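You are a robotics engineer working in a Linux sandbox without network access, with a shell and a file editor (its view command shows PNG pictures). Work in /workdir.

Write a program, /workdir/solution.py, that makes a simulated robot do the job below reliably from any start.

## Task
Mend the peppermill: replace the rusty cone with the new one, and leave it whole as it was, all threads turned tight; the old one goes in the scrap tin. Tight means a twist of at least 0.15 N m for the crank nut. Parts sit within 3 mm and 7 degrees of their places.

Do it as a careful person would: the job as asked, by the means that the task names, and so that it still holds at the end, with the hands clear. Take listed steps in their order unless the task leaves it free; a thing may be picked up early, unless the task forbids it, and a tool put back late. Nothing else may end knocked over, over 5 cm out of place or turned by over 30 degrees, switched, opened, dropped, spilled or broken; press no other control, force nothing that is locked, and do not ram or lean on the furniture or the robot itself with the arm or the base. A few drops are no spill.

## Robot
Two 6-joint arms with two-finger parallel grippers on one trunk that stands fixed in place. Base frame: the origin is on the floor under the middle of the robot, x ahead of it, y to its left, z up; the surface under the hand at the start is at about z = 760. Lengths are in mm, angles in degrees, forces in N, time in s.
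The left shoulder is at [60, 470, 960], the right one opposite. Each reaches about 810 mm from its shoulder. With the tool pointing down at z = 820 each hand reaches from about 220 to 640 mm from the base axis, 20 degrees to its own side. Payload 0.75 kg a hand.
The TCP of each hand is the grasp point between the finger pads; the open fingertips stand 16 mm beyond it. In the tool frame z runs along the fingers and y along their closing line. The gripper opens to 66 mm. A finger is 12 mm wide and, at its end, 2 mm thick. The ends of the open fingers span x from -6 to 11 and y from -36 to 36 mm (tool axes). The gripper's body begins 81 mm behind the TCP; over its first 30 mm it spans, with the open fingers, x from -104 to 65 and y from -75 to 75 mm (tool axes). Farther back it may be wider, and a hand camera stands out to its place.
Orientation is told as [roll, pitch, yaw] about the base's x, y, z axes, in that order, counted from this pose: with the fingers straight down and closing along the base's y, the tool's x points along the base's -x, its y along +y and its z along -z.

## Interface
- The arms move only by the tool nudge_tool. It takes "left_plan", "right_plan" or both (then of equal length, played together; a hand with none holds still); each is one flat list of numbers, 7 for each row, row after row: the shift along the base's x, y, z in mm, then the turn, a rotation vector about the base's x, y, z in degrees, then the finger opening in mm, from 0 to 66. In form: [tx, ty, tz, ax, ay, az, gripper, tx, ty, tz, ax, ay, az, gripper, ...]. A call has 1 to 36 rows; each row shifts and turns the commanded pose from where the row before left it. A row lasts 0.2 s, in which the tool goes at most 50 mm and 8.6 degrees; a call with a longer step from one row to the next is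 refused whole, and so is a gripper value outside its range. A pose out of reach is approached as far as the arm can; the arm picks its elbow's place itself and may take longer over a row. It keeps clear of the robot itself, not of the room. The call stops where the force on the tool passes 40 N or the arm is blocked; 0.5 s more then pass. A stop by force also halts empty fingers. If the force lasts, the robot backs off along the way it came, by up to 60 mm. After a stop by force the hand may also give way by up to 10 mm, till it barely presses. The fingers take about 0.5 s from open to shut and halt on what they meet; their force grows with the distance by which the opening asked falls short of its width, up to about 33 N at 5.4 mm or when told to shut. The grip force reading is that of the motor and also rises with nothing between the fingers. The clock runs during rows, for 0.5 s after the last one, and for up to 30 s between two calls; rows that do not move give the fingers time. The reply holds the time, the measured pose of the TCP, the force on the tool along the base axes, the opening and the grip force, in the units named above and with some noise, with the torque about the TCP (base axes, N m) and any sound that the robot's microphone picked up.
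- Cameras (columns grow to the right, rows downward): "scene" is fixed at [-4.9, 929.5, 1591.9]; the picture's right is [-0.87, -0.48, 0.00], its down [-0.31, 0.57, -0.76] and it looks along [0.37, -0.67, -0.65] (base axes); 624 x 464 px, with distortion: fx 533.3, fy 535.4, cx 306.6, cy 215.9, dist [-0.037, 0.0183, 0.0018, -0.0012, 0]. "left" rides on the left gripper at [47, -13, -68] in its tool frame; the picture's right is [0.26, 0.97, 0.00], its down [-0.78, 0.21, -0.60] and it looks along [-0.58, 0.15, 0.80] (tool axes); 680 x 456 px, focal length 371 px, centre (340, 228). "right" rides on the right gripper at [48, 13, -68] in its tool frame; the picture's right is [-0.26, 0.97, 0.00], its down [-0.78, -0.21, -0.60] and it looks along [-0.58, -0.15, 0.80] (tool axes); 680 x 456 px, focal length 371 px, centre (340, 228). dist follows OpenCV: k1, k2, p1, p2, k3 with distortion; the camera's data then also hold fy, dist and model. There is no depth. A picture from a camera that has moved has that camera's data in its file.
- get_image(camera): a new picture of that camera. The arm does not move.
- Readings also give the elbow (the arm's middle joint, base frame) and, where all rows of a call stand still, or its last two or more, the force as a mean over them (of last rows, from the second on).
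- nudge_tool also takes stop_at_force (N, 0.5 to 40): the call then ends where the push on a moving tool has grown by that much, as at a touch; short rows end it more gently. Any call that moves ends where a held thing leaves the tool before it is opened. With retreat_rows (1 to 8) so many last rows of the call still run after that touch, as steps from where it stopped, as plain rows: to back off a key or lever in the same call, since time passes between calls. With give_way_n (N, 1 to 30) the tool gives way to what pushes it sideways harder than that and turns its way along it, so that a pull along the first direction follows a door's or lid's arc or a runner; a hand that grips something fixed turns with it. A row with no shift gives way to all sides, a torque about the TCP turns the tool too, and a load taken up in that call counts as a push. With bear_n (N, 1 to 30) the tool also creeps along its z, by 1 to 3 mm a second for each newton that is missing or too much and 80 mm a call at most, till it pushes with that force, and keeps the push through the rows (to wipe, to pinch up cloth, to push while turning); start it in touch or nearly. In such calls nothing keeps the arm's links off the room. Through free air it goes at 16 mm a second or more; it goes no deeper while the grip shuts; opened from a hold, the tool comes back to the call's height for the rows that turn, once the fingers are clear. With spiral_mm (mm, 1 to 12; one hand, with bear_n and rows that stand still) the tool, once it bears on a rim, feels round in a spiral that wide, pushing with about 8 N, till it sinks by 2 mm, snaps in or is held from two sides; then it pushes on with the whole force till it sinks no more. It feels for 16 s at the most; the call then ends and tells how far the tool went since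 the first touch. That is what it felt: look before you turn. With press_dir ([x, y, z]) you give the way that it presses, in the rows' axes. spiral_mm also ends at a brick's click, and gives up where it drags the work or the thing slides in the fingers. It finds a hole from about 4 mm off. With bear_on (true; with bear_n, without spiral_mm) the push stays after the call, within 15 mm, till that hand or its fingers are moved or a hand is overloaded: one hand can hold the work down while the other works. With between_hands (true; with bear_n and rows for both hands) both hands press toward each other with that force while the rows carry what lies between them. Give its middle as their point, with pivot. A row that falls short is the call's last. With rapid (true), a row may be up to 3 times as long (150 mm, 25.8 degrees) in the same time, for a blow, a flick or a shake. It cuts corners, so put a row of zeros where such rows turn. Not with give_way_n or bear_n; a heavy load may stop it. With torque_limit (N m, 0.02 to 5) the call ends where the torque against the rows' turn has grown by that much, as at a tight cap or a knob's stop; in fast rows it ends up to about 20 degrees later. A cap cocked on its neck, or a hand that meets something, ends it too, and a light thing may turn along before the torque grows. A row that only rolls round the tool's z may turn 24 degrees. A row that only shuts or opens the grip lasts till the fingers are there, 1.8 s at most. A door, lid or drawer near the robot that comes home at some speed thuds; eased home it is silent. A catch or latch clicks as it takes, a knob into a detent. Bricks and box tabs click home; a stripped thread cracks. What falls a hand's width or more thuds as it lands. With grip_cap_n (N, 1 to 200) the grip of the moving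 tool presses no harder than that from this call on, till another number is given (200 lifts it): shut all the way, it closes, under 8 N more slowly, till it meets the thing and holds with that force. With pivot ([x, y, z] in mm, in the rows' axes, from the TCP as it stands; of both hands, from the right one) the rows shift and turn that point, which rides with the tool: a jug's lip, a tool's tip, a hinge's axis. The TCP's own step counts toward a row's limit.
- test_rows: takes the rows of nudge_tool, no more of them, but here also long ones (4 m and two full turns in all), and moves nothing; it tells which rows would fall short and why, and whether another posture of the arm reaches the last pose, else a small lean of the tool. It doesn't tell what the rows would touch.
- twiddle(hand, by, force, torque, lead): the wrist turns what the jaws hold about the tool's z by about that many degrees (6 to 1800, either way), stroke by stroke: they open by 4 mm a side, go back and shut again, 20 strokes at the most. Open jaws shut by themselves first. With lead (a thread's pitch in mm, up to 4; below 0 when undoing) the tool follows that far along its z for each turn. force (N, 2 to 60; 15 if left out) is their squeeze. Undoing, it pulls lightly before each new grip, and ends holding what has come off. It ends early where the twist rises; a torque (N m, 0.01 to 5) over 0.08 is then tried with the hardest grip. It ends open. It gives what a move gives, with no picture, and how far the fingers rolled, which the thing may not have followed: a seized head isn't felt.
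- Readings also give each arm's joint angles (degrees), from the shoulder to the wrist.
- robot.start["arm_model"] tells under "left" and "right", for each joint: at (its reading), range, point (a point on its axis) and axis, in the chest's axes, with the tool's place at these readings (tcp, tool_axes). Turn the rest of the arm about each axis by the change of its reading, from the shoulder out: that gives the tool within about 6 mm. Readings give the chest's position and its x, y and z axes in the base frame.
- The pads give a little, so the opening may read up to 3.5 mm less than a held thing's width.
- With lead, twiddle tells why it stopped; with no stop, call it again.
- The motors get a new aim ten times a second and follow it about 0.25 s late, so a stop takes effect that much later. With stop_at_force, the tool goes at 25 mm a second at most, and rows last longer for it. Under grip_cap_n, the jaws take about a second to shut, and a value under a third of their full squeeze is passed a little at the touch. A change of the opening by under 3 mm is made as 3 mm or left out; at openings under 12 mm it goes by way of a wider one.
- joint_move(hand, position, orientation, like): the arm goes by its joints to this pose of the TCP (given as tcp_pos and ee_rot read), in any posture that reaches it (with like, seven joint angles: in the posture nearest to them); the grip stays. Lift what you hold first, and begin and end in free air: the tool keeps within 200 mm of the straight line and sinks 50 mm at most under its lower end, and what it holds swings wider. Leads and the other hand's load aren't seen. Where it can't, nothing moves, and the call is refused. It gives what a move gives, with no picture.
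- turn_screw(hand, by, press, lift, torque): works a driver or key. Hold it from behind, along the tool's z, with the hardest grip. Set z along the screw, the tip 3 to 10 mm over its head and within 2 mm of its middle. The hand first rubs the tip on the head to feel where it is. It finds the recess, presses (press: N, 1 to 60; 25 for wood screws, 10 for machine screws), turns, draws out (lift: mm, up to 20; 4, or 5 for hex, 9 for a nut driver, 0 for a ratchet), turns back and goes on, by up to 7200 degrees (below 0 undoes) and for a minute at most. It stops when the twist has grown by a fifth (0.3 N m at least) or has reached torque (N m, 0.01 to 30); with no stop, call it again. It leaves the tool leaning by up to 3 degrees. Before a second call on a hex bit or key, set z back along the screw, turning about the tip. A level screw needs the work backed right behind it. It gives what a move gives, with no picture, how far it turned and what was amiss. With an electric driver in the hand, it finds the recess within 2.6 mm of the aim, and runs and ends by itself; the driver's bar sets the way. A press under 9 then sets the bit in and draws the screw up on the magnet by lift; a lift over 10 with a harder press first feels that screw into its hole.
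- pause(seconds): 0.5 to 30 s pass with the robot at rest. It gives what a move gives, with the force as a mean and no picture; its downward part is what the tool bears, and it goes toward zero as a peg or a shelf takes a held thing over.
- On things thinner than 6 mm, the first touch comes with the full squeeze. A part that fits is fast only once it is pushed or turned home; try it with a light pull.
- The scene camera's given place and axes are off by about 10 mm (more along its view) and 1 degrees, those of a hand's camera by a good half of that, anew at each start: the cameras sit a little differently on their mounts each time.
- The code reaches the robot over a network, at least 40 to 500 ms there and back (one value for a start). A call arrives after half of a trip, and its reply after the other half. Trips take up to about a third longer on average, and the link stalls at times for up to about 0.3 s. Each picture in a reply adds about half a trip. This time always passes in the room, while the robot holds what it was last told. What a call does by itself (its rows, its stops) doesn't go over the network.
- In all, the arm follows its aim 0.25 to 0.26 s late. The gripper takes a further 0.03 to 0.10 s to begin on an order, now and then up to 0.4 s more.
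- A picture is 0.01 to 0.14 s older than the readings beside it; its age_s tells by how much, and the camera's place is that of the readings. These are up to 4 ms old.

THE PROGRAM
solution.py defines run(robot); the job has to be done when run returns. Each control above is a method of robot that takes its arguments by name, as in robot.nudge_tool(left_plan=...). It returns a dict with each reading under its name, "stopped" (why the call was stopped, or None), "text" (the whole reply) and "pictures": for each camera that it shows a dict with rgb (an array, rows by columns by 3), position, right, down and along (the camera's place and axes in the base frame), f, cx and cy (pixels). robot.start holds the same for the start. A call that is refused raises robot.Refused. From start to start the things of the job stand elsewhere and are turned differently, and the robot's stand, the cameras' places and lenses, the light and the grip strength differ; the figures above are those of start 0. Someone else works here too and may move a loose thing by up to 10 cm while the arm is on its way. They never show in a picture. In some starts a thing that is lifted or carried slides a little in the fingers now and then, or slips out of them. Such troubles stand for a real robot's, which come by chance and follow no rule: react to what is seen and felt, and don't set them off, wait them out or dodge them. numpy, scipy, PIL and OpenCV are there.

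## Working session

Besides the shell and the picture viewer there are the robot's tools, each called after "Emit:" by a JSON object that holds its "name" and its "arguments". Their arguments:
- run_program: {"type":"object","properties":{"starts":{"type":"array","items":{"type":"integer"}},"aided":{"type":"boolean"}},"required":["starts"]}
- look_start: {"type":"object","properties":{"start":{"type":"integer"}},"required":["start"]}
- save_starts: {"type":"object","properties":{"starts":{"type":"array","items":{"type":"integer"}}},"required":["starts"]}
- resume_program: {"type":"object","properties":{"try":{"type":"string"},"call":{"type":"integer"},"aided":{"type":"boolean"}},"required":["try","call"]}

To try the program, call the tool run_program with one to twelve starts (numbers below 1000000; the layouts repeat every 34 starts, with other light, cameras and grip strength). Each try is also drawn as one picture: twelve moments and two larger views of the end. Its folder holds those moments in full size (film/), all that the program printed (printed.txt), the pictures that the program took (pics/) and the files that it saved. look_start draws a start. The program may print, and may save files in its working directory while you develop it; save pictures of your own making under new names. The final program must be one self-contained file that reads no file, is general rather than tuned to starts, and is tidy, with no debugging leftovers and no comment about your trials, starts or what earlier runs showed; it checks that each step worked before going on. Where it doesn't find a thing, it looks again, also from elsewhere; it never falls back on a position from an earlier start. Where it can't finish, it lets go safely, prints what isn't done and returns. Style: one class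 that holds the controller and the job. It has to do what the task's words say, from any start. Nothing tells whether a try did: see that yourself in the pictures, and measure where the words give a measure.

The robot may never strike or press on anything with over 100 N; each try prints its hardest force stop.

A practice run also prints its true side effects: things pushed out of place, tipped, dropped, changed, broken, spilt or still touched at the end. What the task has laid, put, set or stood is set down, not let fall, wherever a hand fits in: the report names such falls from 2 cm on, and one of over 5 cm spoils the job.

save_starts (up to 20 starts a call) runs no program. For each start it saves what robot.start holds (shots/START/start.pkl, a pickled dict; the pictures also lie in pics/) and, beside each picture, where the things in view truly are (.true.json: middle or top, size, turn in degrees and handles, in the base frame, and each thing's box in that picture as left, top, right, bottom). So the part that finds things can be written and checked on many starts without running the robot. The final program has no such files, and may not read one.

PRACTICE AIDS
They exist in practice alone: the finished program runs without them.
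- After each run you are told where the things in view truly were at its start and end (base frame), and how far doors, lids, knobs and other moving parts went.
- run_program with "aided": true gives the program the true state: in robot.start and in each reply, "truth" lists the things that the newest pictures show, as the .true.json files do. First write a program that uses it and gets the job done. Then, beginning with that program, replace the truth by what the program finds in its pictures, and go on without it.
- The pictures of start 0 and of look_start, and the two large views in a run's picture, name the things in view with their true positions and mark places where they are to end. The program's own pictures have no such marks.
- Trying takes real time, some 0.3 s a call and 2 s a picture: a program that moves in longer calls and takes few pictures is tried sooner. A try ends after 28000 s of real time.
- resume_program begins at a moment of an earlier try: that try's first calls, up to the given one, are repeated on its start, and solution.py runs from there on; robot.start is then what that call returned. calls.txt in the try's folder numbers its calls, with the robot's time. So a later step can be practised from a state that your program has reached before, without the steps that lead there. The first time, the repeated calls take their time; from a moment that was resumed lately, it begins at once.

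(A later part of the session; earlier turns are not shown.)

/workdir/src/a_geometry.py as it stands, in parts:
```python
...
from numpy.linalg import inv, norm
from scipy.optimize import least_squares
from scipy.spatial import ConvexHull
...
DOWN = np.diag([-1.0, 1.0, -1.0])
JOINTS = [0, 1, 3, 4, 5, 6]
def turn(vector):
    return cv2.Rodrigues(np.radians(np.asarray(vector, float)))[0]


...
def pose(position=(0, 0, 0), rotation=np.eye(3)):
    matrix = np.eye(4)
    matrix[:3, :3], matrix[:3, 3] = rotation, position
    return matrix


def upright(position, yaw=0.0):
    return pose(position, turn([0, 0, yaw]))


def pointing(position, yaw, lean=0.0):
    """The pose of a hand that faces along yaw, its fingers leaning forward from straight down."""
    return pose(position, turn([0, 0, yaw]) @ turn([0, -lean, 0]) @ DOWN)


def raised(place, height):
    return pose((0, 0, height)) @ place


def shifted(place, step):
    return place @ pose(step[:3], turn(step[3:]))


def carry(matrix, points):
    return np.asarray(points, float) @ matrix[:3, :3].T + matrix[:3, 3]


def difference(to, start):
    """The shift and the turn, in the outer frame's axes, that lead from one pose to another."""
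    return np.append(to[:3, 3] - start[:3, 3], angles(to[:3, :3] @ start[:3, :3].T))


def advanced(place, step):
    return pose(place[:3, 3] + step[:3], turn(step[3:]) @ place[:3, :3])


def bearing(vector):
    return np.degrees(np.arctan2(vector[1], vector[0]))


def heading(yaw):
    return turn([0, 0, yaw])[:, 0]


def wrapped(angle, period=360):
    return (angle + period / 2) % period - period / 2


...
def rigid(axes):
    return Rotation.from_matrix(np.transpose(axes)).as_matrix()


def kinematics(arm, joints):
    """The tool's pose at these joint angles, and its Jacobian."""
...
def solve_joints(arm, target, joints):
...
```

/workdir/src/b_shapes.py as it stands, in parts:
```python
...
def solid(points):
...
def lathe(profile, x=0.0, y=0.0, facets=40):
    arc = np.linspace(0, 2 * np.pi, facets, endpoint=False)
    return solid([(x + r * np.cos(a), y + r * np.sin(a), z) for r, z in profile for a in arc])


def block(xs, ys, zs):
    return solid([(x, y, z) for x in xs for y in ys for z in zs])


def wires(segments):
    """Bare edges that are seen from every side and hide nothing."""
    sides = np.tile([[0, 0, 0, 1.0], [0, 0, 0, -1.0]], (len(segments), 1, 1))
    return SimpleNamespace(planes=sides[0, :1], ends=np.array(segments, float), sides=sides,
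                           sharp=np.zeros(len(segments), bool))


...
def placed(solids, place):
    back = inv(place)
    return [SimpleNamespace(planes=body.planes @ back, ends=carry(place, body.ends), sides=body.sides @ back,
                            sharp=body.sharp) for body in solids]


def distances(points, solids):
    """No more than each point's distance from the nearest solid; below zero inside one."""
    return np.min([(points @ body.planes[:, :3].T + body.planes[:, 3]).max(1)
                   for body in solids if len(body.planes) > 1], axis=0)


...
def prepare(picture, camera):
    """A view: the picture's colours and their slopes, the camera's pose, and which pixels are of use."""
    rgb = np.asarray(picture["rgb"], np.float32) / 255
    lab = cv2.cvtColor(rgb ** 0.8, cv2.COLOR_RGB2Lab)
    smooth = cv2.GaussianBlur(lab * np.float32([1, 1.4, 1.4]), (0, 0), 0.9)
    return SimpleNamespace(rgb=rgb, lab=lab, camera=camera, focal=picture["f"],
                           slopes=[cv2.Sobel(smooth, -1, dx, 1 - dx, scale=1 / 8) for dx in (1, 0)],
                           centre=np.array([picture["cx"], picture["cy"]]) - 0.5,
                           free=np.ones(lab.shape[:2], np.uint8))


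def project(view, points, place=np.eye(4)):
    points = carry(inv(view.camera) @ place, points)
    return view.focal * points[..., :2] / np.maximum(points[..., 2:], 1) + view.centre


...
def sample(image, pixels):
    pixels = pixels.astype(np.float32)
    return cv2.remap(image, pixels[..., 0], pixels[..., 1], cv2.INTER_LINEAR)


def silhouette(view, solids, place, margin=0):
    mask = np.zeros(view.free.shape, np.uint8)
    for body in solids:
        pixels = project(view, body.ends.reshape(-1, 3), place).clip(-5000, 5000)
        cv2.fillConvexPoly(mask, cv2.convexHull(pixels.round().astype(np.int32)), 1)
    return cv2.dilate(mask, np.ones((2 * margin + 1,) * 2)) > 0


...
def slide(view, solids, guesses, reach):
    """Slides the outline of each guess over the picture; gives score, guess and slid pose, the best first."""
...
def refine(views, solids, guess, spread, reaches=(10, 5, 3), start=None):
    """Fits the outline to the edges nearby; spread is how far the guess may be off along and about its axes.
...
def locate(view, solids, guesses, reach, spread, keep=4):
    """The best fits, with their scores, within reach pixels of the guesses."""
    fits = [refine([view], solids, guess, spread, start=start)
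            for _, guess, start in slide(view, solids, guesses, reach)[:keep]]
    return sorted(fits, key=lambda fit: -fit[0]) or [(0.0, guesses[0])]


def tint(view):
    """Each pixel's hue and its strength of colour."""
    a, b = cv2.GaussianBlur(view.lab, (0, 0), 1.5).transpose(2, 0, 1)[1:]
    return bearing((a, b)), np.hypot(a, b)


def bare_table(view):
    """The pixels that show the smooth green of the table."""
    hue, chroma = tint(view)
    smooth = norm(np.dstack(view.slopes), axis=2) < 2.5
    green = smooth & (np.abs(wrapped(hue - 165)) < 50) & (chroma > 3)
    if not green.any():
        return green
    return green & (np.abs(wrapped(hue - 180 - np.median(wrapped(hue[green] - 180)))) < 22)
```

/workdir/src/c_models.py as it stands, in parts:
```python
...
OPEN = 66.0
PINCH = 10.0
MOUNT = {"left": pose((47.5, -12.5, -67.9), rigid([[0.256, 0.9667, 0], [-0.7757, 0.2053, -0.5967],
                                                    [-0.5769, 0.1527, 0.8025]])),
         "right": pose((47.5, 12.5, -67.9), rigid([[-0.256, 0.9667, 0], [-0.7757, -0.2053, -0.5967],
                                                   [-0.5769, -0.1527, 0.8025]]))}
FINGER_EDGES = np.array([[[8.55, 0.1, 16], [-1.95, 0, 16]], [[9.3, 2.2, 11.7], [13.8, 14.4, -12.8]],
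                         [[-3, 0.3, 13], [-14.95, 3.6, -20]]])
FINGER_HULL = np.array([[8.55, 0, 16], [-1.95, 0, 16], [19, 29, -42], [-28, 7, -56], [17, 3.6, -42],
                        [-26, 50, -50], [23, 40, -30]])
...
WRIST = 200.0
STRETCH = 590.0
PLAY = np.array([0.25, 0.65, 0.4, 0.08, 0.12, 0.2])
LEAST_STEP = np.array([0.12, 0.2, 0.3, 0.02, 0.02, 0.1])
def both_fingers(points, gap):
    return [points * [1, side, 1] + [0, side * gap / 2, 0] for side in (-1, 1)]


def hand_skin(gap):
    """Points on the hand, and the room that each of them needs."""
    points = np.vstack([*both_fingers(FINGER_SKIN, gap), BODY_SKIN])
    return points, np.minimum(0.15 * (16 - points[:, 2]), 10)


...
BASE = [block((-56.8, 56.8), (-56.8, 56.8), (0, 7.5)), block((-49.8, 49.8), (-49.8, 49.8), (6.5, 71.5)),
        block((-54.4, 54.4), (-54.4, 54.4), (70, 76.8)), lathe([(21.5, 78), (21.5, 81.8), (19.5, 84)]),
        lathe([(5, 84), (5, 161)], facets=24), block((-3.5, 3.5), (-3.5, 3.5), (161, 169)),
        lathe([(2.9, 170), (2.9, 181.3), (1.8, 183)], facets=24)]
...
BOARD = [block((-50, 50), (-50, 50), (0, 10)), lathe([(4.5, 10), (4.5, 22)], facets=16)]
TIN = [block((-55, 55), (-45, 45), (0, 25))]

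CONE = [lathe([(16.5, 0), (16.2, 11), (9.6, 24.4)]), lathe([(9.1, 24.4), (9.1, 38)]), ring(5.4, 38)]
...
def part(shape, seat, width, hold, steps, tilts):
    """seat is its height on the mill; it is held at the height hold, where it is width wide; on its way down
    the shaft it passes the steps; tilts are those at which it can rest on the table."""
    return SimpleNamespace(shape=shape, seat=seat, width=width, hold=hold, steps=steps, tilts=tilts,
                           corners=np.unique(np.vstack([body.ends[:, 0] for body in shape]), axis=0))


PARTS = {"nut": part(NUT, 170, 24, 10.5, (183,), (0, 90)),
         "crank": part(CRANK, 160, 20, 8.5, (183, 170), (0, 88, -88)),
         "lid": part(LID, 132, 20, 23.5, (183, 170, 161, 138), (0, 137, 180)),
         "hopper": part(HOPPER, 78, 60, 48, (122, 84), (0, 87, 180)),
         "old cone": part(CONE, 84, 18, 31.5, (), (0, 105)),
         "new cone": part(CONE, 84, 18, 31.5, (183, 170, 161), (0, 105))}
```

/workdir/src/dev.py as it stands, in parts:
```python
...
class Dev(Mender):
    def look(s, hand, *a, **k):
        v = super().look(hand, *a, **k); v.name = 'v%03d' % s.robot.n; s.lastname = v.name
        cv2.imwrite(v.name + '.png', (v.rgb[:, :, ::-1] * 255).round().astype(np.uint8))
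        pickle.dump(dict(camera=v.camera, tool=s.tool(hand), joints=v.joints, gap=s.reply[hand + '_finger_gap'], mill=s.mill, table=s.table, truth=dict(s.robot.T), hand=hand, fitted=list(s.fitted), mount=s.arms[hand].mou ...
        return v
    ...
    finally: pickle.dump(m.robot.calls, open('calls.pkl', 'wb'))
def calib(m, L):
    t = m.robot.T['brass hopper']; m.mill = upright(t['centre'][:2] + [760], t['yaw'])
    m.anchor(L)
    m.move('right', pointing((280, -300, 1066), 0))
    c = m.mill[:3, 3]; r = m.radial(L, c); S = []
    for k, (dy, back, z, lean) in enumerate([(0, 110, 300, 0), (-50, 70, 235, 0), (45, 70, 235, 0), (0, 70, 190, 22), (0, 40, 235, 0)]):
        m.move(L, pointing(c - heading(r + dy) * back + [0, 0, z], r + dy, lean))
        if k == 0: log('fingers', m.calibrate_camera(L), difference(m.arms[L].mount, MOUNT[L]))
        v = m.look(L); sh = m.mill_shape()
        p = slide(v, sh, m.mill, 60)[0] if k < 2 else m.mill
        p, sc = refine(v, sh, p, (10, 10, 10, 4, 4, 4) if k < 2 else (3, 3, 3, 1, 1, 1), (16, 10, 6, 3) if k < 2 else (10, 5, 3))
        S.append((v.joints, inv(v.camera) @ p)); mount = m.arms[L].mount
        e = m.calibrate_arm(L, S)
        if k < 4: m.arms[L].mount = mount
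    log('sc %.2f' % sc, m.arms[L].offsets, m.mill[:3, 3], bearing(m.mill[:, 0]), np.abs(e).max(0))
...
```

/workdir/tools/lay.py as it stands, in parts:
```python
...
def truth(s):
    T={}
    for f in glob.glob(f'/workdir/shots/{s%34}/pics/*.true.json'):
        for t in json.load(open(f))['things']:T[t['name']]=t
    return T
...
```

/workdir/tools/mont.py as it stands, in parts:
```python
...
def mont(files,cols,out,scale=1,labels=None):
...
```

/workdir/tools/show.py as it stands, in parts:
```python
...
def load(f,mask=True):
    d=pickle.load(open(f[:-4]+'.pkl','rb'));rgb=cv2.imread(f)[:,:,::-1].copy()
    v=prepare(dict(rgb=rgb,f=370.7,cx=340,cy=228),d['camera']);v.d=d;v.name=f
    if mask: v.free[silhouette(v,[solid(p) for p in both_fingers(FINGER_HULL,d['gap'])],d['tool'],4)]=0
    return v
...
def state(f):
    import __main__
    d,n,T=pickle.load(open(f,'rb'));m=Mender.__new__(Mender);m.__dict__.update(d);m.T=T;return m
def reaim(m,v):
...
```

View /workdir/v/a.png

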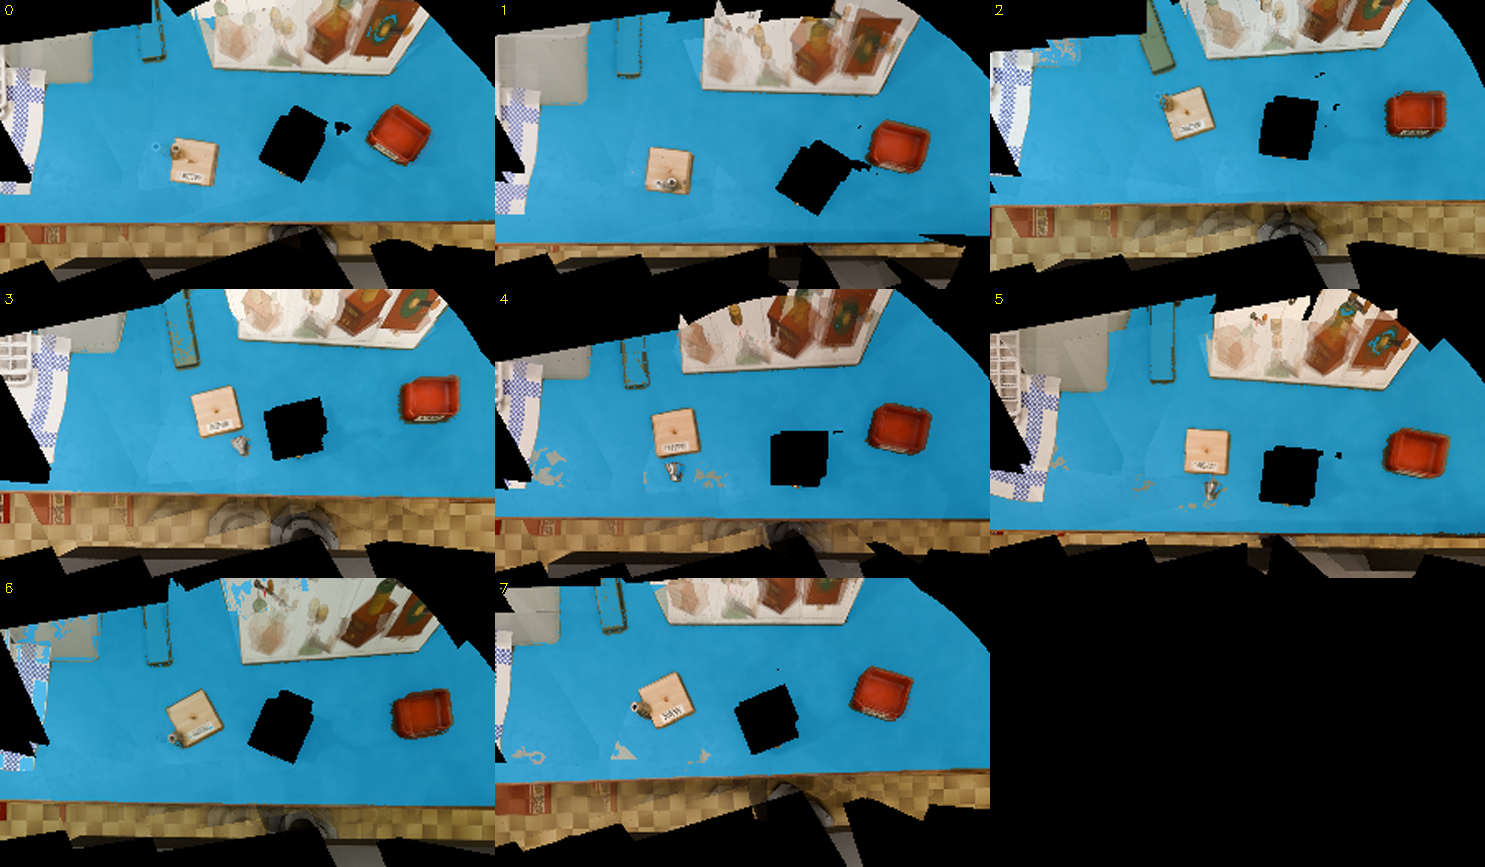

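```bash
cd /workdir
python3 - <<'E'
s=open('src/b_shapes.py').read()
s=s[:s.index('def bare_table(')]+'''def bare_table(view):
    """The pixels that show the smooth green of the table."""
    hue, chroma = tint(view)
    green = (norm(np.dstack(view.slopes), axis=2) < 2.5) & (np.abs(wrapped(hue - 165)) < 50) & (chroma > 3)
    if not green.any():
        return green
    own = np.abs(wrapped(hue - 180 - np.median(wrapped(hue[green] - 180)))) < 22
    return green & own & (chroma > 0.4 * np.median(chroma[green]))


def warm(view, chroma):
    """The pixels that are red, orange or brown, and at least this strong in colour."""
    hue, strength = tint(view)
    return (hue > 10) & (hue < 100) & (strength > chroma)


def covering(view, mask, points, size):
    """The share of a patch of this size round each point that the mask covers in the picture."""
    width = max(int(size * view.focal / np.median(norm(points - view.camera[:3, 3], axis=-1))), 1)
    share = cv2.blur((mask & (view.free > 0)).astype(np.float32), (width, width))
    return sample(share, project(view, points)[None])[0]


'''
open('src/b_shapes.py','w').write(s)
s=open('src/c_models.py').read()
s=s.replace('''TIN = [block((-55, 55), (-45, 45), (0, 25))]
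''','''TIN = [solid([(x + 10 * np.cos(a), y + 10 * np.sin(a), z) for x in (-45, 45) for y in (-35, 35)
              for a in np.arange(16) * np.pi / 8 for z in (0, 25)])]
ENVELOPE = [block((-57, 57), (-69, 57), (0, 79)), lathe([(31, 0), (31, 150), (18, 186)], facets=12)]
KNOB_ENVELOPE = [block((-15, 82), (-20, 20), (145, 197))]
''')
s=s.replace('''"new cone": part(CONE, 84, 18, 31.5, (183, 170, 161), (0, 105))}''','''"new cone": part(CONE, 84, 18, 31.5, (183, 170, 161), (0, 27, 105))}
THREAD = 6.0
PITCH = 1.0

# The table is charted in square cells.

CELL = 4
CELLS = np.stack(np.meshgrid(np.arange(100, 820, CELL), np.arange(-460, 820, CELL), indexing="ij"), -1)


def charted(chart, points):
    cells = np.clip(np.round((points[..., :2] - CELLS[0, 0]) / CELL).astype(int), 0, np.array(chart.shape) - 1)
    return chart[cells[..., 0], cells[..., 1]]


def resting(name, point, yaw, tilt, level):
    """The pose of a part, turned by yaw and tilted about its own x, whose middle is over this point."""
    rotation = turn([0, 0, yaw]) @ turn([tilt, 0, 0])
    corners = PARTS[name].corners @ rotation.T
    middle = (corners.min(0) + corners.max(0)) / 2
    return pose((*(point[:2] - middle[:2]), level - corners[:, 2].min()), rotation)


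def grasping(name, yaw, lean):
    """The hand's pose, in the part's frame, as it holds the part."""
    height = PARTS[name].hold + 4 * min(abs(np.sin(np.radians(lean))), 0.5)
    return pointing((0, 0, height), yaw, lean) @ pose((0, 0, -PINCH))''')
open('src/c_models.py','w').write(s)
E
cat > src/d_job.py <<'E'
LEFT, RIGHT = "left", "right"
SURVEY = [pointing((330, 560, 1060), 0, -20), pointing((330, 340, 1060), 0, -20),
          pointing((330, 120, 1060), 0, -20), pointing((270, 40, 1040), -75)]
ASIDE = {LEFT: pointing((320, 380, 1060), 0), RIGHT: pointing((320, -330, 1060), 0)}
SURE = 0.36


class Trouble(Exception):
    """A step did not work out; another attempt may."""


class Mender:
    def __init__(self, robot):
        self.robot = robot
        self.reply = robot.start
        self.arms = {hand: self.read_arm(hand) for hand in (LEFT, RIGHT)}
        self.table = 760.0
        self.mill = self.board = self.tin = None
        self.fitted = ["old cone", "hopper", "lid", "crank", "nut"]
        self.places = {}
        self.room = np.zeros(CELLS.shape[:2])
        self.walls = np.zeros(CELLS.shape[:2])
        self.surface = np.ones(CELLS.shape[:2], bool)

    # The arms

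    def read_arm(self, hand):
        model, chest = self.reply["arm_model"][hand], np.array(self.reply["chest position"])
        axes = np.array(model["axis"])[JOINTS]
        arm = SimpleNamespace(axes=axes / norm(axes, axis=1, keepdims=True),
                              points=np.array(model["point"])[JOINTS] + chest, rest=np.array(model["at"])[JOINTS],
                              limits=np.array(model["range"])[JOINTS].T,
                              tool=pose(chest + model["tcp"], rigid(model["tool_axes"])), offsets=np.zeros(6),
                              shift=np.zeros(3), doubt=4, sag=np.zeros(6), gap=OPEN, mount=MOUNT[hand],
                              nod=np.eye(4), command=self.read_tool(hand), held=None, grip=None)
        arm.joints = solve_joints(arm, self.read_tool(hand), arm.rest)
        arm.told_mount = inv(self.read_tool(hand)) @ self.read_camera(self.reply["pictures"][hand])
        return arm

    def read_tool(self, hand):
        rotation = Rotation.from_euler("xyz", self.reply[hand + "_ee_rot"], degrees=True).as_matrix()
        return pose(self.reply[hand + "_tcp_pos"], rotation @ DOWN)

    @staticmethod
    def read_camera(picture):
        return pose(picture["position"], rigid([picture["right"], picture["down"], picture["along"]]))

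    def take_reply(self, reply):
        self.reply = reply
        for hand, arm in self.arms.items():
            arm.joints = solve_joints(arm, self.read_tool(hand), np.array(reply[hand + "_joint angles"])[JOINTS])

    def tool(self, hand, joints=None):
        """Where the hand truly is at these joint readings, by the calibration."""
        arm = self.arms[hand]
        return pose(arm.shift) @ kinematics(arm, (arm.joints if joints is None else joints) + arm.offsets)[0]

    def joints_for(self, hand, target, near=None):
        arm = self.arms[hand]
        if near is None:
            radial = self.radial(hand, target[:3, 3])
            near = np.array([-radial, 15, 80, 0, 80, wrapped(bearing(target[:, 1]) - 90 - radial)])
        joints = solve_joints(arm, pose(-arm.shift) @ target, near + arm.offsets) - arm.offsets
        return np.append(joints[:5], wrapped(joints[5]))

    def radial(self, hand, point):
        return bearing(np.asarray(point)[:2] - self.arms[hand].points[1, :2])

    def outreach(self, hand, target):
        """The line from the shoulder to the wrist."""
        arm = self.arms[hand]
        return carry(target, (0, 0, -WRIST)) - arm.shift - arm.points[1]

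    def drawn_in(self, hand, target):
        """The pose, brought toward the shoulder as far as the arm's length asks."""
        line = self.outreach(hand, target)
        excess = norm(line[:2]) - np.sqrt(max(STRETCH ** 2 - line[2] ** 2, 0))
        return pose(-heading(bearing(line)) * max(excess, 0)) @ target

    def reaches(self, hand, target):
        """Whether the arm takes this pose with ease: off its joints' ends and off a straight elbow or wrist."""
        if norm(self.outreach(hand, target)) > STRETCH + 0.1:
            return False
        joints, (low, high) = self.joints_for(hand, target), self.arms[hand].limits
        return bool(norm(difference(self.tool(hand, joints), target)) < 0.1 and abs(joints[3]) < 80
                    and joints[4] > 20 and (joints > low + 10).all() and (joints < high - 10).all())

    def anchor(self, hand):
        """Commands the present pose outright, so that the command is known exactly."""
        arm = self.arms[hand]
        arm.command = kinematics(arm, arm.joints + arm.sag)[0]
        orientation = Rotation.from_matrix(arm.command[:3, :3] @ DOWN).as_euler("xyz", degrees=True)
        self.take_reply(self.robot.joint_move(hand=hand, position=arm.command[:3, 3].tolist(),
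                                              orientation=orientation.tolist()))

    def send(self, hand, commands, pace=8):
        """Sends commanded poses as rows, each turning by pace degrees at the most."""
        arm, rows = self.arms[hand], []
        for command in commands:
            step = difference(command, arm.command)
            count = int(max(norm(step[:3]) / 48, norm(step[3:]) / pace)) + 1
            rows += [[*map(float, step / count), float(arm.gap)]] * count
            arm.command = command
        for first in range(0, len(rows), 36):
            self.take_reply(self.robot.nudge_tool(**{hand + "_plan": sum(rows[first:first + 36], [])}))
            if self.reply["stopped"] or "out of reach" in self.reply["text"]:
                reason = self.reply["stopped"] or "a pose was out of reach"
                self.anchor(hand)
                raise Trouble(reason)

    def follow(self, hand, path, touching=False):
        """Leads the joints along a path, each commanded past its friction on the side that it moves to."""
        arm = self.arms[hand]
        play = np.clip(self.lag(hand) - arm.sag, -PLAY, PLAY)
        last, commands = arm.joints.copy(), []
        for index, joints in enumerate(path):
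            way = path[min(index + 1, len(path) - 1)] - last
            moving = np.abs(way) > LEAST_STEP
            play[moving] = (np.sign(way) * PLAY)[moving]
            last[moving] = joints[moving]
            commands.append(kinematics(arm, joints + arm.sag + play)[0])
        self.send(hand, commands + commands[-1:])
        if not touching:
            lag = self.lag(hand)
            arm.sag = lag - np.clip(lag - arm.sag, -PLAY, PLAY)

    def lag(self, hand):
        arm = self.arms[hand]
        return solve_joints(arm, arm.command, arm.joints) - arm.joints

    def relax(self, hand):
        """Lets the command ask for no more than staying here."""
        arm = self.arms[hand]
        self.send(hand, [kinematics(arm, arm.joints + arm.sag)[0]])

    def line(self, hand, joints, target, stride):
        """Joint angles on the straight line to a pose; the last joint turns the way that its ends allow."""
        end, unrolled = self.joints_for(hand, target), np.array([1, 1, 1, 1, 1, 0])
        start, near = self.tool(hand, joints * unrolled), joints * unrolled
        step = difference(self.tool(hand, end * unrolled), start)
        turning = norm(step[3:]) + abs(end[5] - joints[5])
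        count = int(max(norm(step[:3]) / stride, turning / 7.5)) + 1
        path = []
        for share in np.arange(1, count + 1) / count:
            near = self.joints_for(hand, advanced(start, step * share), near)
            path.append(near + (1 - unrolled) * (joints + (end - joints) * share))
        return path

    def move(self, hand, target, stride=8, touching=False):
        target = self.drawn_in(hand, target) if norm(self.outreach(hand, target)) > STRETCH + 8 else target
        self.follow(hand, self.line(hand, self.arms[hand].joints, target, stride), touching)

    def settle(self, hand, target, within=0.5, height=1.5):
        """Corrects the hand's pose; the wrist makes the steps that are too small for the big joints."""
        arm = self.arms[hand]
        weights = np.array([1, 1, min(1, within / height), 0.5, 0.5, 0.5])
        for _ in range(6):
            error = difference(target, self.tool(hand))
            if norm(error[:2]) < within and abs(error[2]) < height and norm(error[3:]) < 0.6 + within:
                break
            jacobian = kinematics(arm, arm.joints)[1]
            step = np.linalg.solve(jacobian, error)
            free = (np.abs(step) > LEAST_STEP) | (np.arange(6) > 2)
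            step[:] = 0
            step[free] = np.linalg.lstsq(jacobian[:, free] * weights[:, None], error * weights, rcond=None)[0]
            self.follow(hand, [arm.joints + step * min(1, 4 / np.abs(step).max())])

    def lower(self, hand, target, heights):
        """Goes down through these heights over a pose; gives the one at which something holds it up, or None."""
        for height in heights:
            self.move(hand, raised(target, height), stride=6, touching=True)
            reached = self.tool(hand)[2, 3] - target[2, 3]
            if reached > height + 3:
                return reached
        return None

    def roll(self, hand, angle, rise=0.0):
        """Turns the hand about its own axis, clockwise as seen from the wrist."""
        start, count = self.arms[hand].command, int(abs(angle) / 20) + 1
        self.send(hand, [shifted(start, np.array([0, 0, -rise, 0, 0, angle]) * (k + 1) / count)
                         for k in range(count)], pace=24)

    def set_gap(self, hand, gap):
        arm = self.arms[hand]
        arm.gap = min(gap, OPEN)
        self.send(hand, [arm.command] * 2)

    def holds(self, hand, name):
        return self.arms[hand].gap == 0 and abs(self.reply[hand + "_finger_gap"] - PARTS[name].width + 1) < 4

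    # Keeping clear of things

    def obstacles(self, spare=()):
        solids = [body for name, place in self.places.items() if name not in spare
                  for body in placed(PARTS[name].shape, place)]
        for shape, place in ((BOARD, self.board), (TIN, self.tin)):
            solids += placed(shape, place) if place is not None and "tin" not in spare else []
        if self.mill is not None and "mill" not in spare:
            solids += placed(ENVELOPE + (KNOB_ENVELOPE if "crank" in self.fitted else []), self.mill)
        return solids

    def headroom(self, points, solids):
        """How far each point is from the table, from what rises behind it, and from these solids."""
        height, wall = points[:, 2] - self.table, charted(self.walls, points)
        room = np.where(wall > 0, (height - wall) / 2, height)
        return np.minimum(room, distances(points, solids)) if solids else room

    def fits(self, hand, target, gap, solids, rise=40):
        """Whether the hand can come down to this pose from above."""
        points, need = hand_skin(gap)
        poses = (target, raised(target, rise))
        return (all((self.headroom(carry(place, points), solids) >= need).all() for place in poses)
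                and all(self.reaches(hand, place) for place in poses))

    def travel(self, hand, target):
        """Goes up, across and down to a pose, at the lowest level at which the hand and its load pass over all."""
        arm, solids = self.arms[hand], self.obstacles()
        points, need = hand_skin(max(arm.gap, self.reply[hand + "_finger_gap"]))
        if arm.held:
            load = carry(arm.grip, PARTS[arm.held].corners[::3])
            points, need = np.vstack([points, load]), np.append(need, np.zeros(len(load)))
        start, target = self.tool(hand), self.drawn_in(hand, target)
        lowest = max(start[2, 3], target[2, 3])
        for level in np.arange(lowest, max(self.table + 350, lowest + 1), 15):
            up, over = (self.drawn_in(hand, raised(place, level - place[2, 3])) for place in (start, target))
            rise = self.line(hand, arm.joints, up, 30)
            across = self.line(hand, rise[-1], over, 35)
            if all((self.headroom(carry(self.tool(hand, joints), points), solids) > need + 18).all()
                   for joints in across[:-1]):
                break
        self.follow(hand, rise + across + self.line(hand, across[-1], target, 20))

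    # Seeing

    def look(self, hand):
        arm = self.arms[hand]
        picture = self.robot.get_image(camera=hand)["pictures"][hand]
        arm.joints = solve_joints(arm, self.read_camera(picture) @ inv(arm.told_mount), arm.joints)
        view = prepare(picture, np.eye(4))
        view.hand, view.joints, view.gap = hand, arm.joints, self.reply[hand + "_finger_gap"]
        return self.aimed(view)

    def aimed(self, view, without=()):
        """The view as the present calibration places it, with the fingers and these solids left out."""
        arm, tool = self.arms[view.hand], self.tool(view.hand, view.joints)
        view = SimpleNamespace(**{**vars(view), "camera": tool @ arm.nod @ arm.mount})
        fingers = [solid(points) for points in both_fingers(FINGER_HULL, view.gap)]
        covered = silhouette(view, fingers, tool @ arm.nod, 4) | silhouette(view, without, np.eye(4), 4)
        view.free = (~covered).astype(np.uint8)
        return view

    def watch(self, hand, point, height, swing=0.0, lean=0.0):
        """Takes a picture with the hand this high over the table and the point in the clear between the fingers."""
        yaw = self.radial(hand, point) + swing
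        back = (height + 70 - (point[2] - self.table)) * np.tan(np.radians(24 + lean)) - 47 - 1.1 * lean
        target = pointing((*(point - heading(yaw) * back)[:2], self.table + height), yaw, lean)
        points, need = hand_skin(OPEN)
        solids = self.obstacles()
        while (self.headroom(carry(self.drawn_in(hand, target), points), solids) < need + 15).any():
            target = raised(target, 15)
        self.travel(hand, target)
        return self.look(hand)

    def calibrate_camera(self, views):
        """Finds where a hand's camera sits from the open fingers, which alone stay put from picture to picture."""
        mount = MOUNT[views[0].hand]
        picture = {**views[0].picture, "rgb": np.mean([view.picture["rgb"] for view in views], axis=0)}
        edges = [wires(points) for points in both_fingers(FINGER_EDGES, OPEN)]
        view = prepare(picture, mount)
        starts = slide(view, edges, [pose(mount[:3, 2] * depth) for depth in range(-24, 25, 2)], 70)[:5]
        score, tool = max((refine([view], edges, np.eye(4), (8, 8, 10, 0.5, 0.5, 0.5), start=start)
                           for _, _, start in starts), key=lambda fit: fit[0])
        if score < 0.55:
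            raise Trouble("the fingers were not found in the picture")
        self.arms[views[0].hand].mount = inv(tool) @ mount
        return score

    def calibrate_arm(self, sightings):
        """Finds the joints' offsets, the camera's nod and the mill's pose that explain these sightings of it."""
        arm = self.arms[LEFT]
        weights = np.array([1, 1, 1, 3, 3, 3]) / 0.5
        spread = np.array([0.01, 0.4, 0.4, 3, 3, 3, 0.3, 0.3, 0.3, 100, 100, 100, 100])
        mill = upright(self.mill[:3, 3], bearing(self.mill[:, 0]))

        def errors(x):
            stand = advanced(mill, np.array([*x[9:12], 0, 0, x[12]]))
            mount = pose(rotation=turn(x[6:9])) @ arm.mount
            return np.concatenate([difference(stand @ inv(mount @ seen), kinematics(arm, joints + x[:6])[0]) * weights
                                   for joints, seen in sightings] + [x / spread])

        fit = least_squares(errors, np.zeros(13), loss="soft_l1")
        arm.offsets, arm.nod = fit.x[:6], pose(rotation=turn(fit.x[6:9]))
        self.mill = advanced(mill, np.array([*fit.x[9:12], 0, 0, fit.x[12]]))
        self.table = self.mill[2, 3]
        return norm(fit.fun[:-13].reshape(-1, 6), axis=1) / 2

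    def seat(self, name):
        return raised(self.mill, PARTS[name].seat)

    def mill_shape(self):
        """The mill as it stands, without a crank that hangs loose."""
        names = [name for name in self.fitted if name != "crank" or "nut" in self.fitted]
        return BASE + [body for name in names for body in placed(PARTS[name].shape, pose((0, 0, PARTS[name].seat)))]

    def grid(self, pitch, height):
        """Points this high over the table, wherever something loose may lie."""
        cells = CELLS[::pitch // CELL, ::pitch // CELL][self.surface[::pitch // CELL, ::pitch // CELL]]
        return np.column_stack([cells, np.full(len(cells), self.table + height)])

    def spot(self, views, shape, height, chroma, yaws, without=()):
        """The best fit, with its score, of a large thing of warm colour that stands on the table."""
        fits = [(0.0, None)]
        for view in views:
            view, points = self.aimed(view, without), self.grid(48, height)
            share = covering(view, warm(view, chroma), points, 60)
            guesses = [upright((*points[k, :2], self.table), yaw)
                       for k in np.argsort(-share)[:8] if share[k] > 0.4 for yaw in yaws]
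            doubt = self.arms[view.hand].doubt
            fits += locate(view, shape, guesses, 45, (30, 30, 2 * doubt, doubt, doubt, 10)) if guesses else []
        return max(fits, key=lambda fit: fit[0])

    def find_mill(self, views):
        """Finds the mill, and calibrates the left arm by pictures of it from several sides."""
        arm, shape = self.arms[LEFT], self.mill_shape()
        score, self.mill = self.spot(views, shape, 78, 28, range(0, 360, 15))
        if score < 0.3:
            self.mill = None
            raise Trouble("the mill was not found")
        self.mill = upright((*self.mill[:2, 3], self.table), bearing(self.mill[:, 0]))
        close, sightings = [], []
        for height, swing, lean in ((300, 0, 0), (245, -50, 0), (245, 45, 0), (215, 0, 22), (235, 0, -8)):
            close.append(self.watch(LEFT, carry(self.mill, (0, 0, 95)), height, swing, lean))
            turns = (0, 90, 180, 270) if not sightings else (0,)
            guesses = [self.mill @ upright((0, 0, z), yaw) for yaw in turns for z in (-8, 0, 8)]
            score, place = locate(close[-1], shape, guesses, 70, (15, 15, 10, 4, 4, 6))[0]
            if score > SURE:
                sightings.append((close[-1].joints, inv(close[-1].camera) @ place))
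                self.mill = place
                self.calibrate_arm(sightings)
        sightings = []
        for view in map(self.aimed, close):
            score, place = max((refine([view], shape, self.mill, (4, 4, 4, 1.5, 1.5, 1.5), reaches)
                                for reaches in ((16, 10, 5, 3), (6, 3, 3))), key=lambda fit: fit[0])
            sightings += [(view.joints, inv(view.camera) @ place)] if score > SURE else []
        if len(sightings) < 3 or np.median(self.calibrate_arm(sightings)) > 2:
            raise Trouble("the pictures of the mill do not agree")
        arm.doubt = 1
        return close

    def chart(self, views):
        """Charts the bare table: the room round each cell, and how high large things may rise from their feet."""
        points = np.dstack([CELLS, np.full(CELLS.shape[:2], self.table)])
        seen, bare = np.zeros((2, *CELLS.shape[:2]))
        for view in views:
            view = self.aimed(view, placed(self.mill_shape(), self.mill))
            pixels, eye = project(view, points), view.camera[:3, 3]
            shown = sample(view.free, pixels) * (norm(points - eye, axis=2) < 2 * (eye[2] - self.table))
            seen += shown
            bare += shown * sample(bare_table(view).astype(np.uint8), pixels)
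        free = (seen > 0) & (bare >= seen / 2)
        pieces = ndimage.label(free)[0]
        free = pieces == np.bincount(pieces[free]).argmax()
        self.room = ndimage.distance_transform_edt(free) * CELL
        pieces = ndimage.label(ndimage.binary_opening(np.pad(~free, 4, constant_values=True), iterations=3))[0]
        outside = (pieces == pieces[0, 0])[4:-4, 4:-4]
        self.surface = ~outside
        behind = outside & (np.cumsum(free, axis=0) > 15)
        depth = ndimage.distance_transform_edt(~free) * CELL
        self.walls = np.minimum(2 * depth * (behind & (seen > 0)), 270)

    def survey(self):
        for hand in (RIGHT, LEFT):
            self.anchor(hand)
        self.move(RIGHT, ASIDE[RIGHT], stride=40)
        views = []
        for attempt, (x, y) in enumerate(((0, 0), (-40, -90), (30, 90))):
            for target in SURVEY:
                self.travel(LEFT, pose((x, y, 0)) @ target)
                views.append(self.look(LEFT))
            try:
                self.calibrate_camera(views)
                views += self.find_mill(views[-len(SURVEY):])
                break
            except Trouble:
                if attempt == 2:
                    raise
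        self.chart(views)
        mill = placed(self.mill_shape(), self.mill)
        score, tin = self.spot(views, TIN, 10, 28, range(0, 180, 15), mill)
        self.tin = tin if score > SURE else None
        known = mill + (placed(TIN, tin) if score > SURE else [])
        score, board = self.spot(views, BOARD, 10, 8, range(0, 90, 15), known)
        self.board = board if score > SURE else None
        return views
E
python3 - <<'E'
s=open('/workdir/src/a_geometry.py').read()
s=s.replace('from scipy.optimize','from scipy import ndimage\nfrom scipy.optimize')
open('/workdir/src/a_geometry.py','w').write(s)
s=open('/workdir/src/b_shapes.py').read()
s=s.replace('SimpleNamespace(rgb=rgb, lab=lab,','SimpleNamespace(picture=picture, lab=lab,')
open('/workdir/src/b_shapes.py','w').write(s)
s=open('/workdir/src/dev.py').read()
s=s[:s.index('def calib(')].replace("(v.rgb[:, :, ::-1] * 255).round().astype(np.uint8)","np.asarray(v.picture['rgb'])[:, :, ::-1]").replace("grip=getattr(s.arms[hand], 'grip', None)","grip=s.arms[hand].grip, held=s.arms[hand].held")
open('/workdir/src/dev.py','w').write(s)
s=open('/workdir/tools/show.py').read()
s=s.replace("v.d=d;v.name=f","v.d=d;v.name=f;v.rgb=rgb/255;v.hand=d['hand'];v.joints=d['joints'];v.gap=d['gap']")
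s=s.replace("m=Mender.__new__(Mender);m.__dict__.update(d);m.T=T;return m","""m=Mender(SimpleNamespace(start=pickle.load(open('/workdir/shots/1/start.pkl','rb'))));fresh=m.arms;m.__dict__.update(d);m.T=T
    for h in fresh:m.arms[h]=SimpleNamespace(**{**vars(fresh[h]),**vars(m.arms[h])})
    return m""")
open('/workdir/tools/show.py','w').write(s)
E
./build.sh exp; cat > /tmp/z.py <<'E'
import sys,time; sys.path.insert(0,'/workdir/tools')
from show import *
from lay import truth
ims=[]
for s in (0,25,2,4,5,6,9,11):
    d=f'runs/012_start{s}/';m=state(glob.glob(d+'state*')[0]);g=sorted(glob.glob(d+'v*.png'))[:10];del g[4];V=[load(f) for f in g];A=m.arms['left'];T={**truth(s),**m.T}
    off,mount,mill=A.offsets,A.mount,m.mill;A.offsets=np.zeros(6);t=time.time();sc=m.calibrate_camera(V[:4]);print(s,'fing %.2f'%sc,difference(A.mount,mount),'%.1fs'%(time.time()-t));t=time.time()
    sc,p=m.spot(V[:4],m.mill_shape(),78,28,range(0,360,15));print('  mill %.2f'%sc,difference(p,mill),'%.1fs'%(time.time()-t));t=time.time()
    A.offsets,A.mount,A.doubt=off,mount,1;m.chart(V);ms=placed(m.mill_shape(),mill);sh=mill[:2,3]-T['brass hopper']['centre'][:2]
    sc,p=m.spot(V,TIN,10,28,range(0,180,15),ms);print('  tin %.2f'%sc,p[:2,3]-sh-T['scrap tin']['centre'][:2],'%.1fs'%(time.time()-t),end='');t=time.time()
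    sc,b=m.spot(V,BOARD,10,8,range(0,90,15),ms+placed(TIN,p));print('  board %.2f'%sc,b[:2,3]-sh-T.get('spares board',{'centre':[0,0]})['centre'][:2],'%.1fs'%(time.time()-t))
    ims.append(np.dstack([np.minimum(m.room*3,255),m.surface*100,m.walls*.9])[::-1,::-1].astype(np.uint8))
mont(ims,4,'v/a.png',1.1)
E
rm v/a.png; python3 /tmp/z.py
```

```text
0 fing 0.85 [ 0.14 -0.03  0.08 -0.07 -0.11  0.03] 0.2s
  mill 0.51 [-12.23  -4.29   0.63  -0.5    1.29  -2.07] 10.9s
  tin 0.55 [-3.3  11.24] 2.2s  board 0.61 [-1.96  1.92] 1.5s
25 fing 0.82 [-0.12 -0.12  0.04 -0.08  0.07 -0.02] 0.2s
  mill 0.42 [ 2.2  11.39  1.93 -0.44 -1.61 91.53] 7.9s
  tin 0.68 [1.76 2.32] 1.7s  board 0.72 [-0.29  2.15] 1.2s
2 fing 0.87 [ 0.24 -0.12  0.13 -0.11 -0.19 -0.  ] 0.1s
  mill 0.51 [-12.33  -2.64  -1.97  -0.83   1.86  92.57] 9.7s
  tin 0.58 [ 3.16 -0.12] 1.8s  board 0.62 [-0.5  1.4] 1.3s
4 fing 0.86 [ 0.06 -0.09  0.1  -0.06 -0.06 -0.02] 0.2s
  mill 0.51 [19.55 21.12  3.63  0.09 -3.9  91.15] 12.1s
  tin 0.56 [-4.37 -4.97] 1.9s  board 0.77 [ 3.76 -0.25] 1.4s
5 fing 0.82 [ 0.07  0.05  0.02  0.02 -0.06  0.  ] 0.2s
  mill 0.55 [-168.89  462.66   -1.55   -3.92    4.89  -87.11] 13.9s
  tin 0.61 [ 2.42 -4.57] 2.8s  board 0.72 [1.81 0.17] 1.4s
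6 fing 0.84 [ 0.16 -0.28  0.19 -0.28 -0.17 -0.02] 0.2s
  mill 0.27 [ 8.18 15.85  2.52 -3.58 -1.67  2.38] 9.6s
  tin 0.62 [-4.54 -1.55] 1.9s  board 0.70 [ 2.46 -0.8 ] 1.3s
9 fing 0.82 [ 0.08 -0.34  0.14 -0.32 -0.08 -0.03] 0.2s
  mill 0.47 [-232.68  455.56    2.2    -9.17    2.72 -151.75] 13.0s
  tin 0.60 [-1.1  -1.35] 1.6s  board 0.76 [3.52 0.06] 1.2s
11 fing 0.85 [ 0.19 -0.13  0.12 -0.1  -0.15 -0.01] 0.2s
  mill 0.55 [-45.95 -15.68 -12.62  -1.59   5.32  -0.43] 11.7s
  tin 0.58 [ 4.28 -1.85] 1.9s  board 0.71 [-247.18  161.96] 1.2s
```

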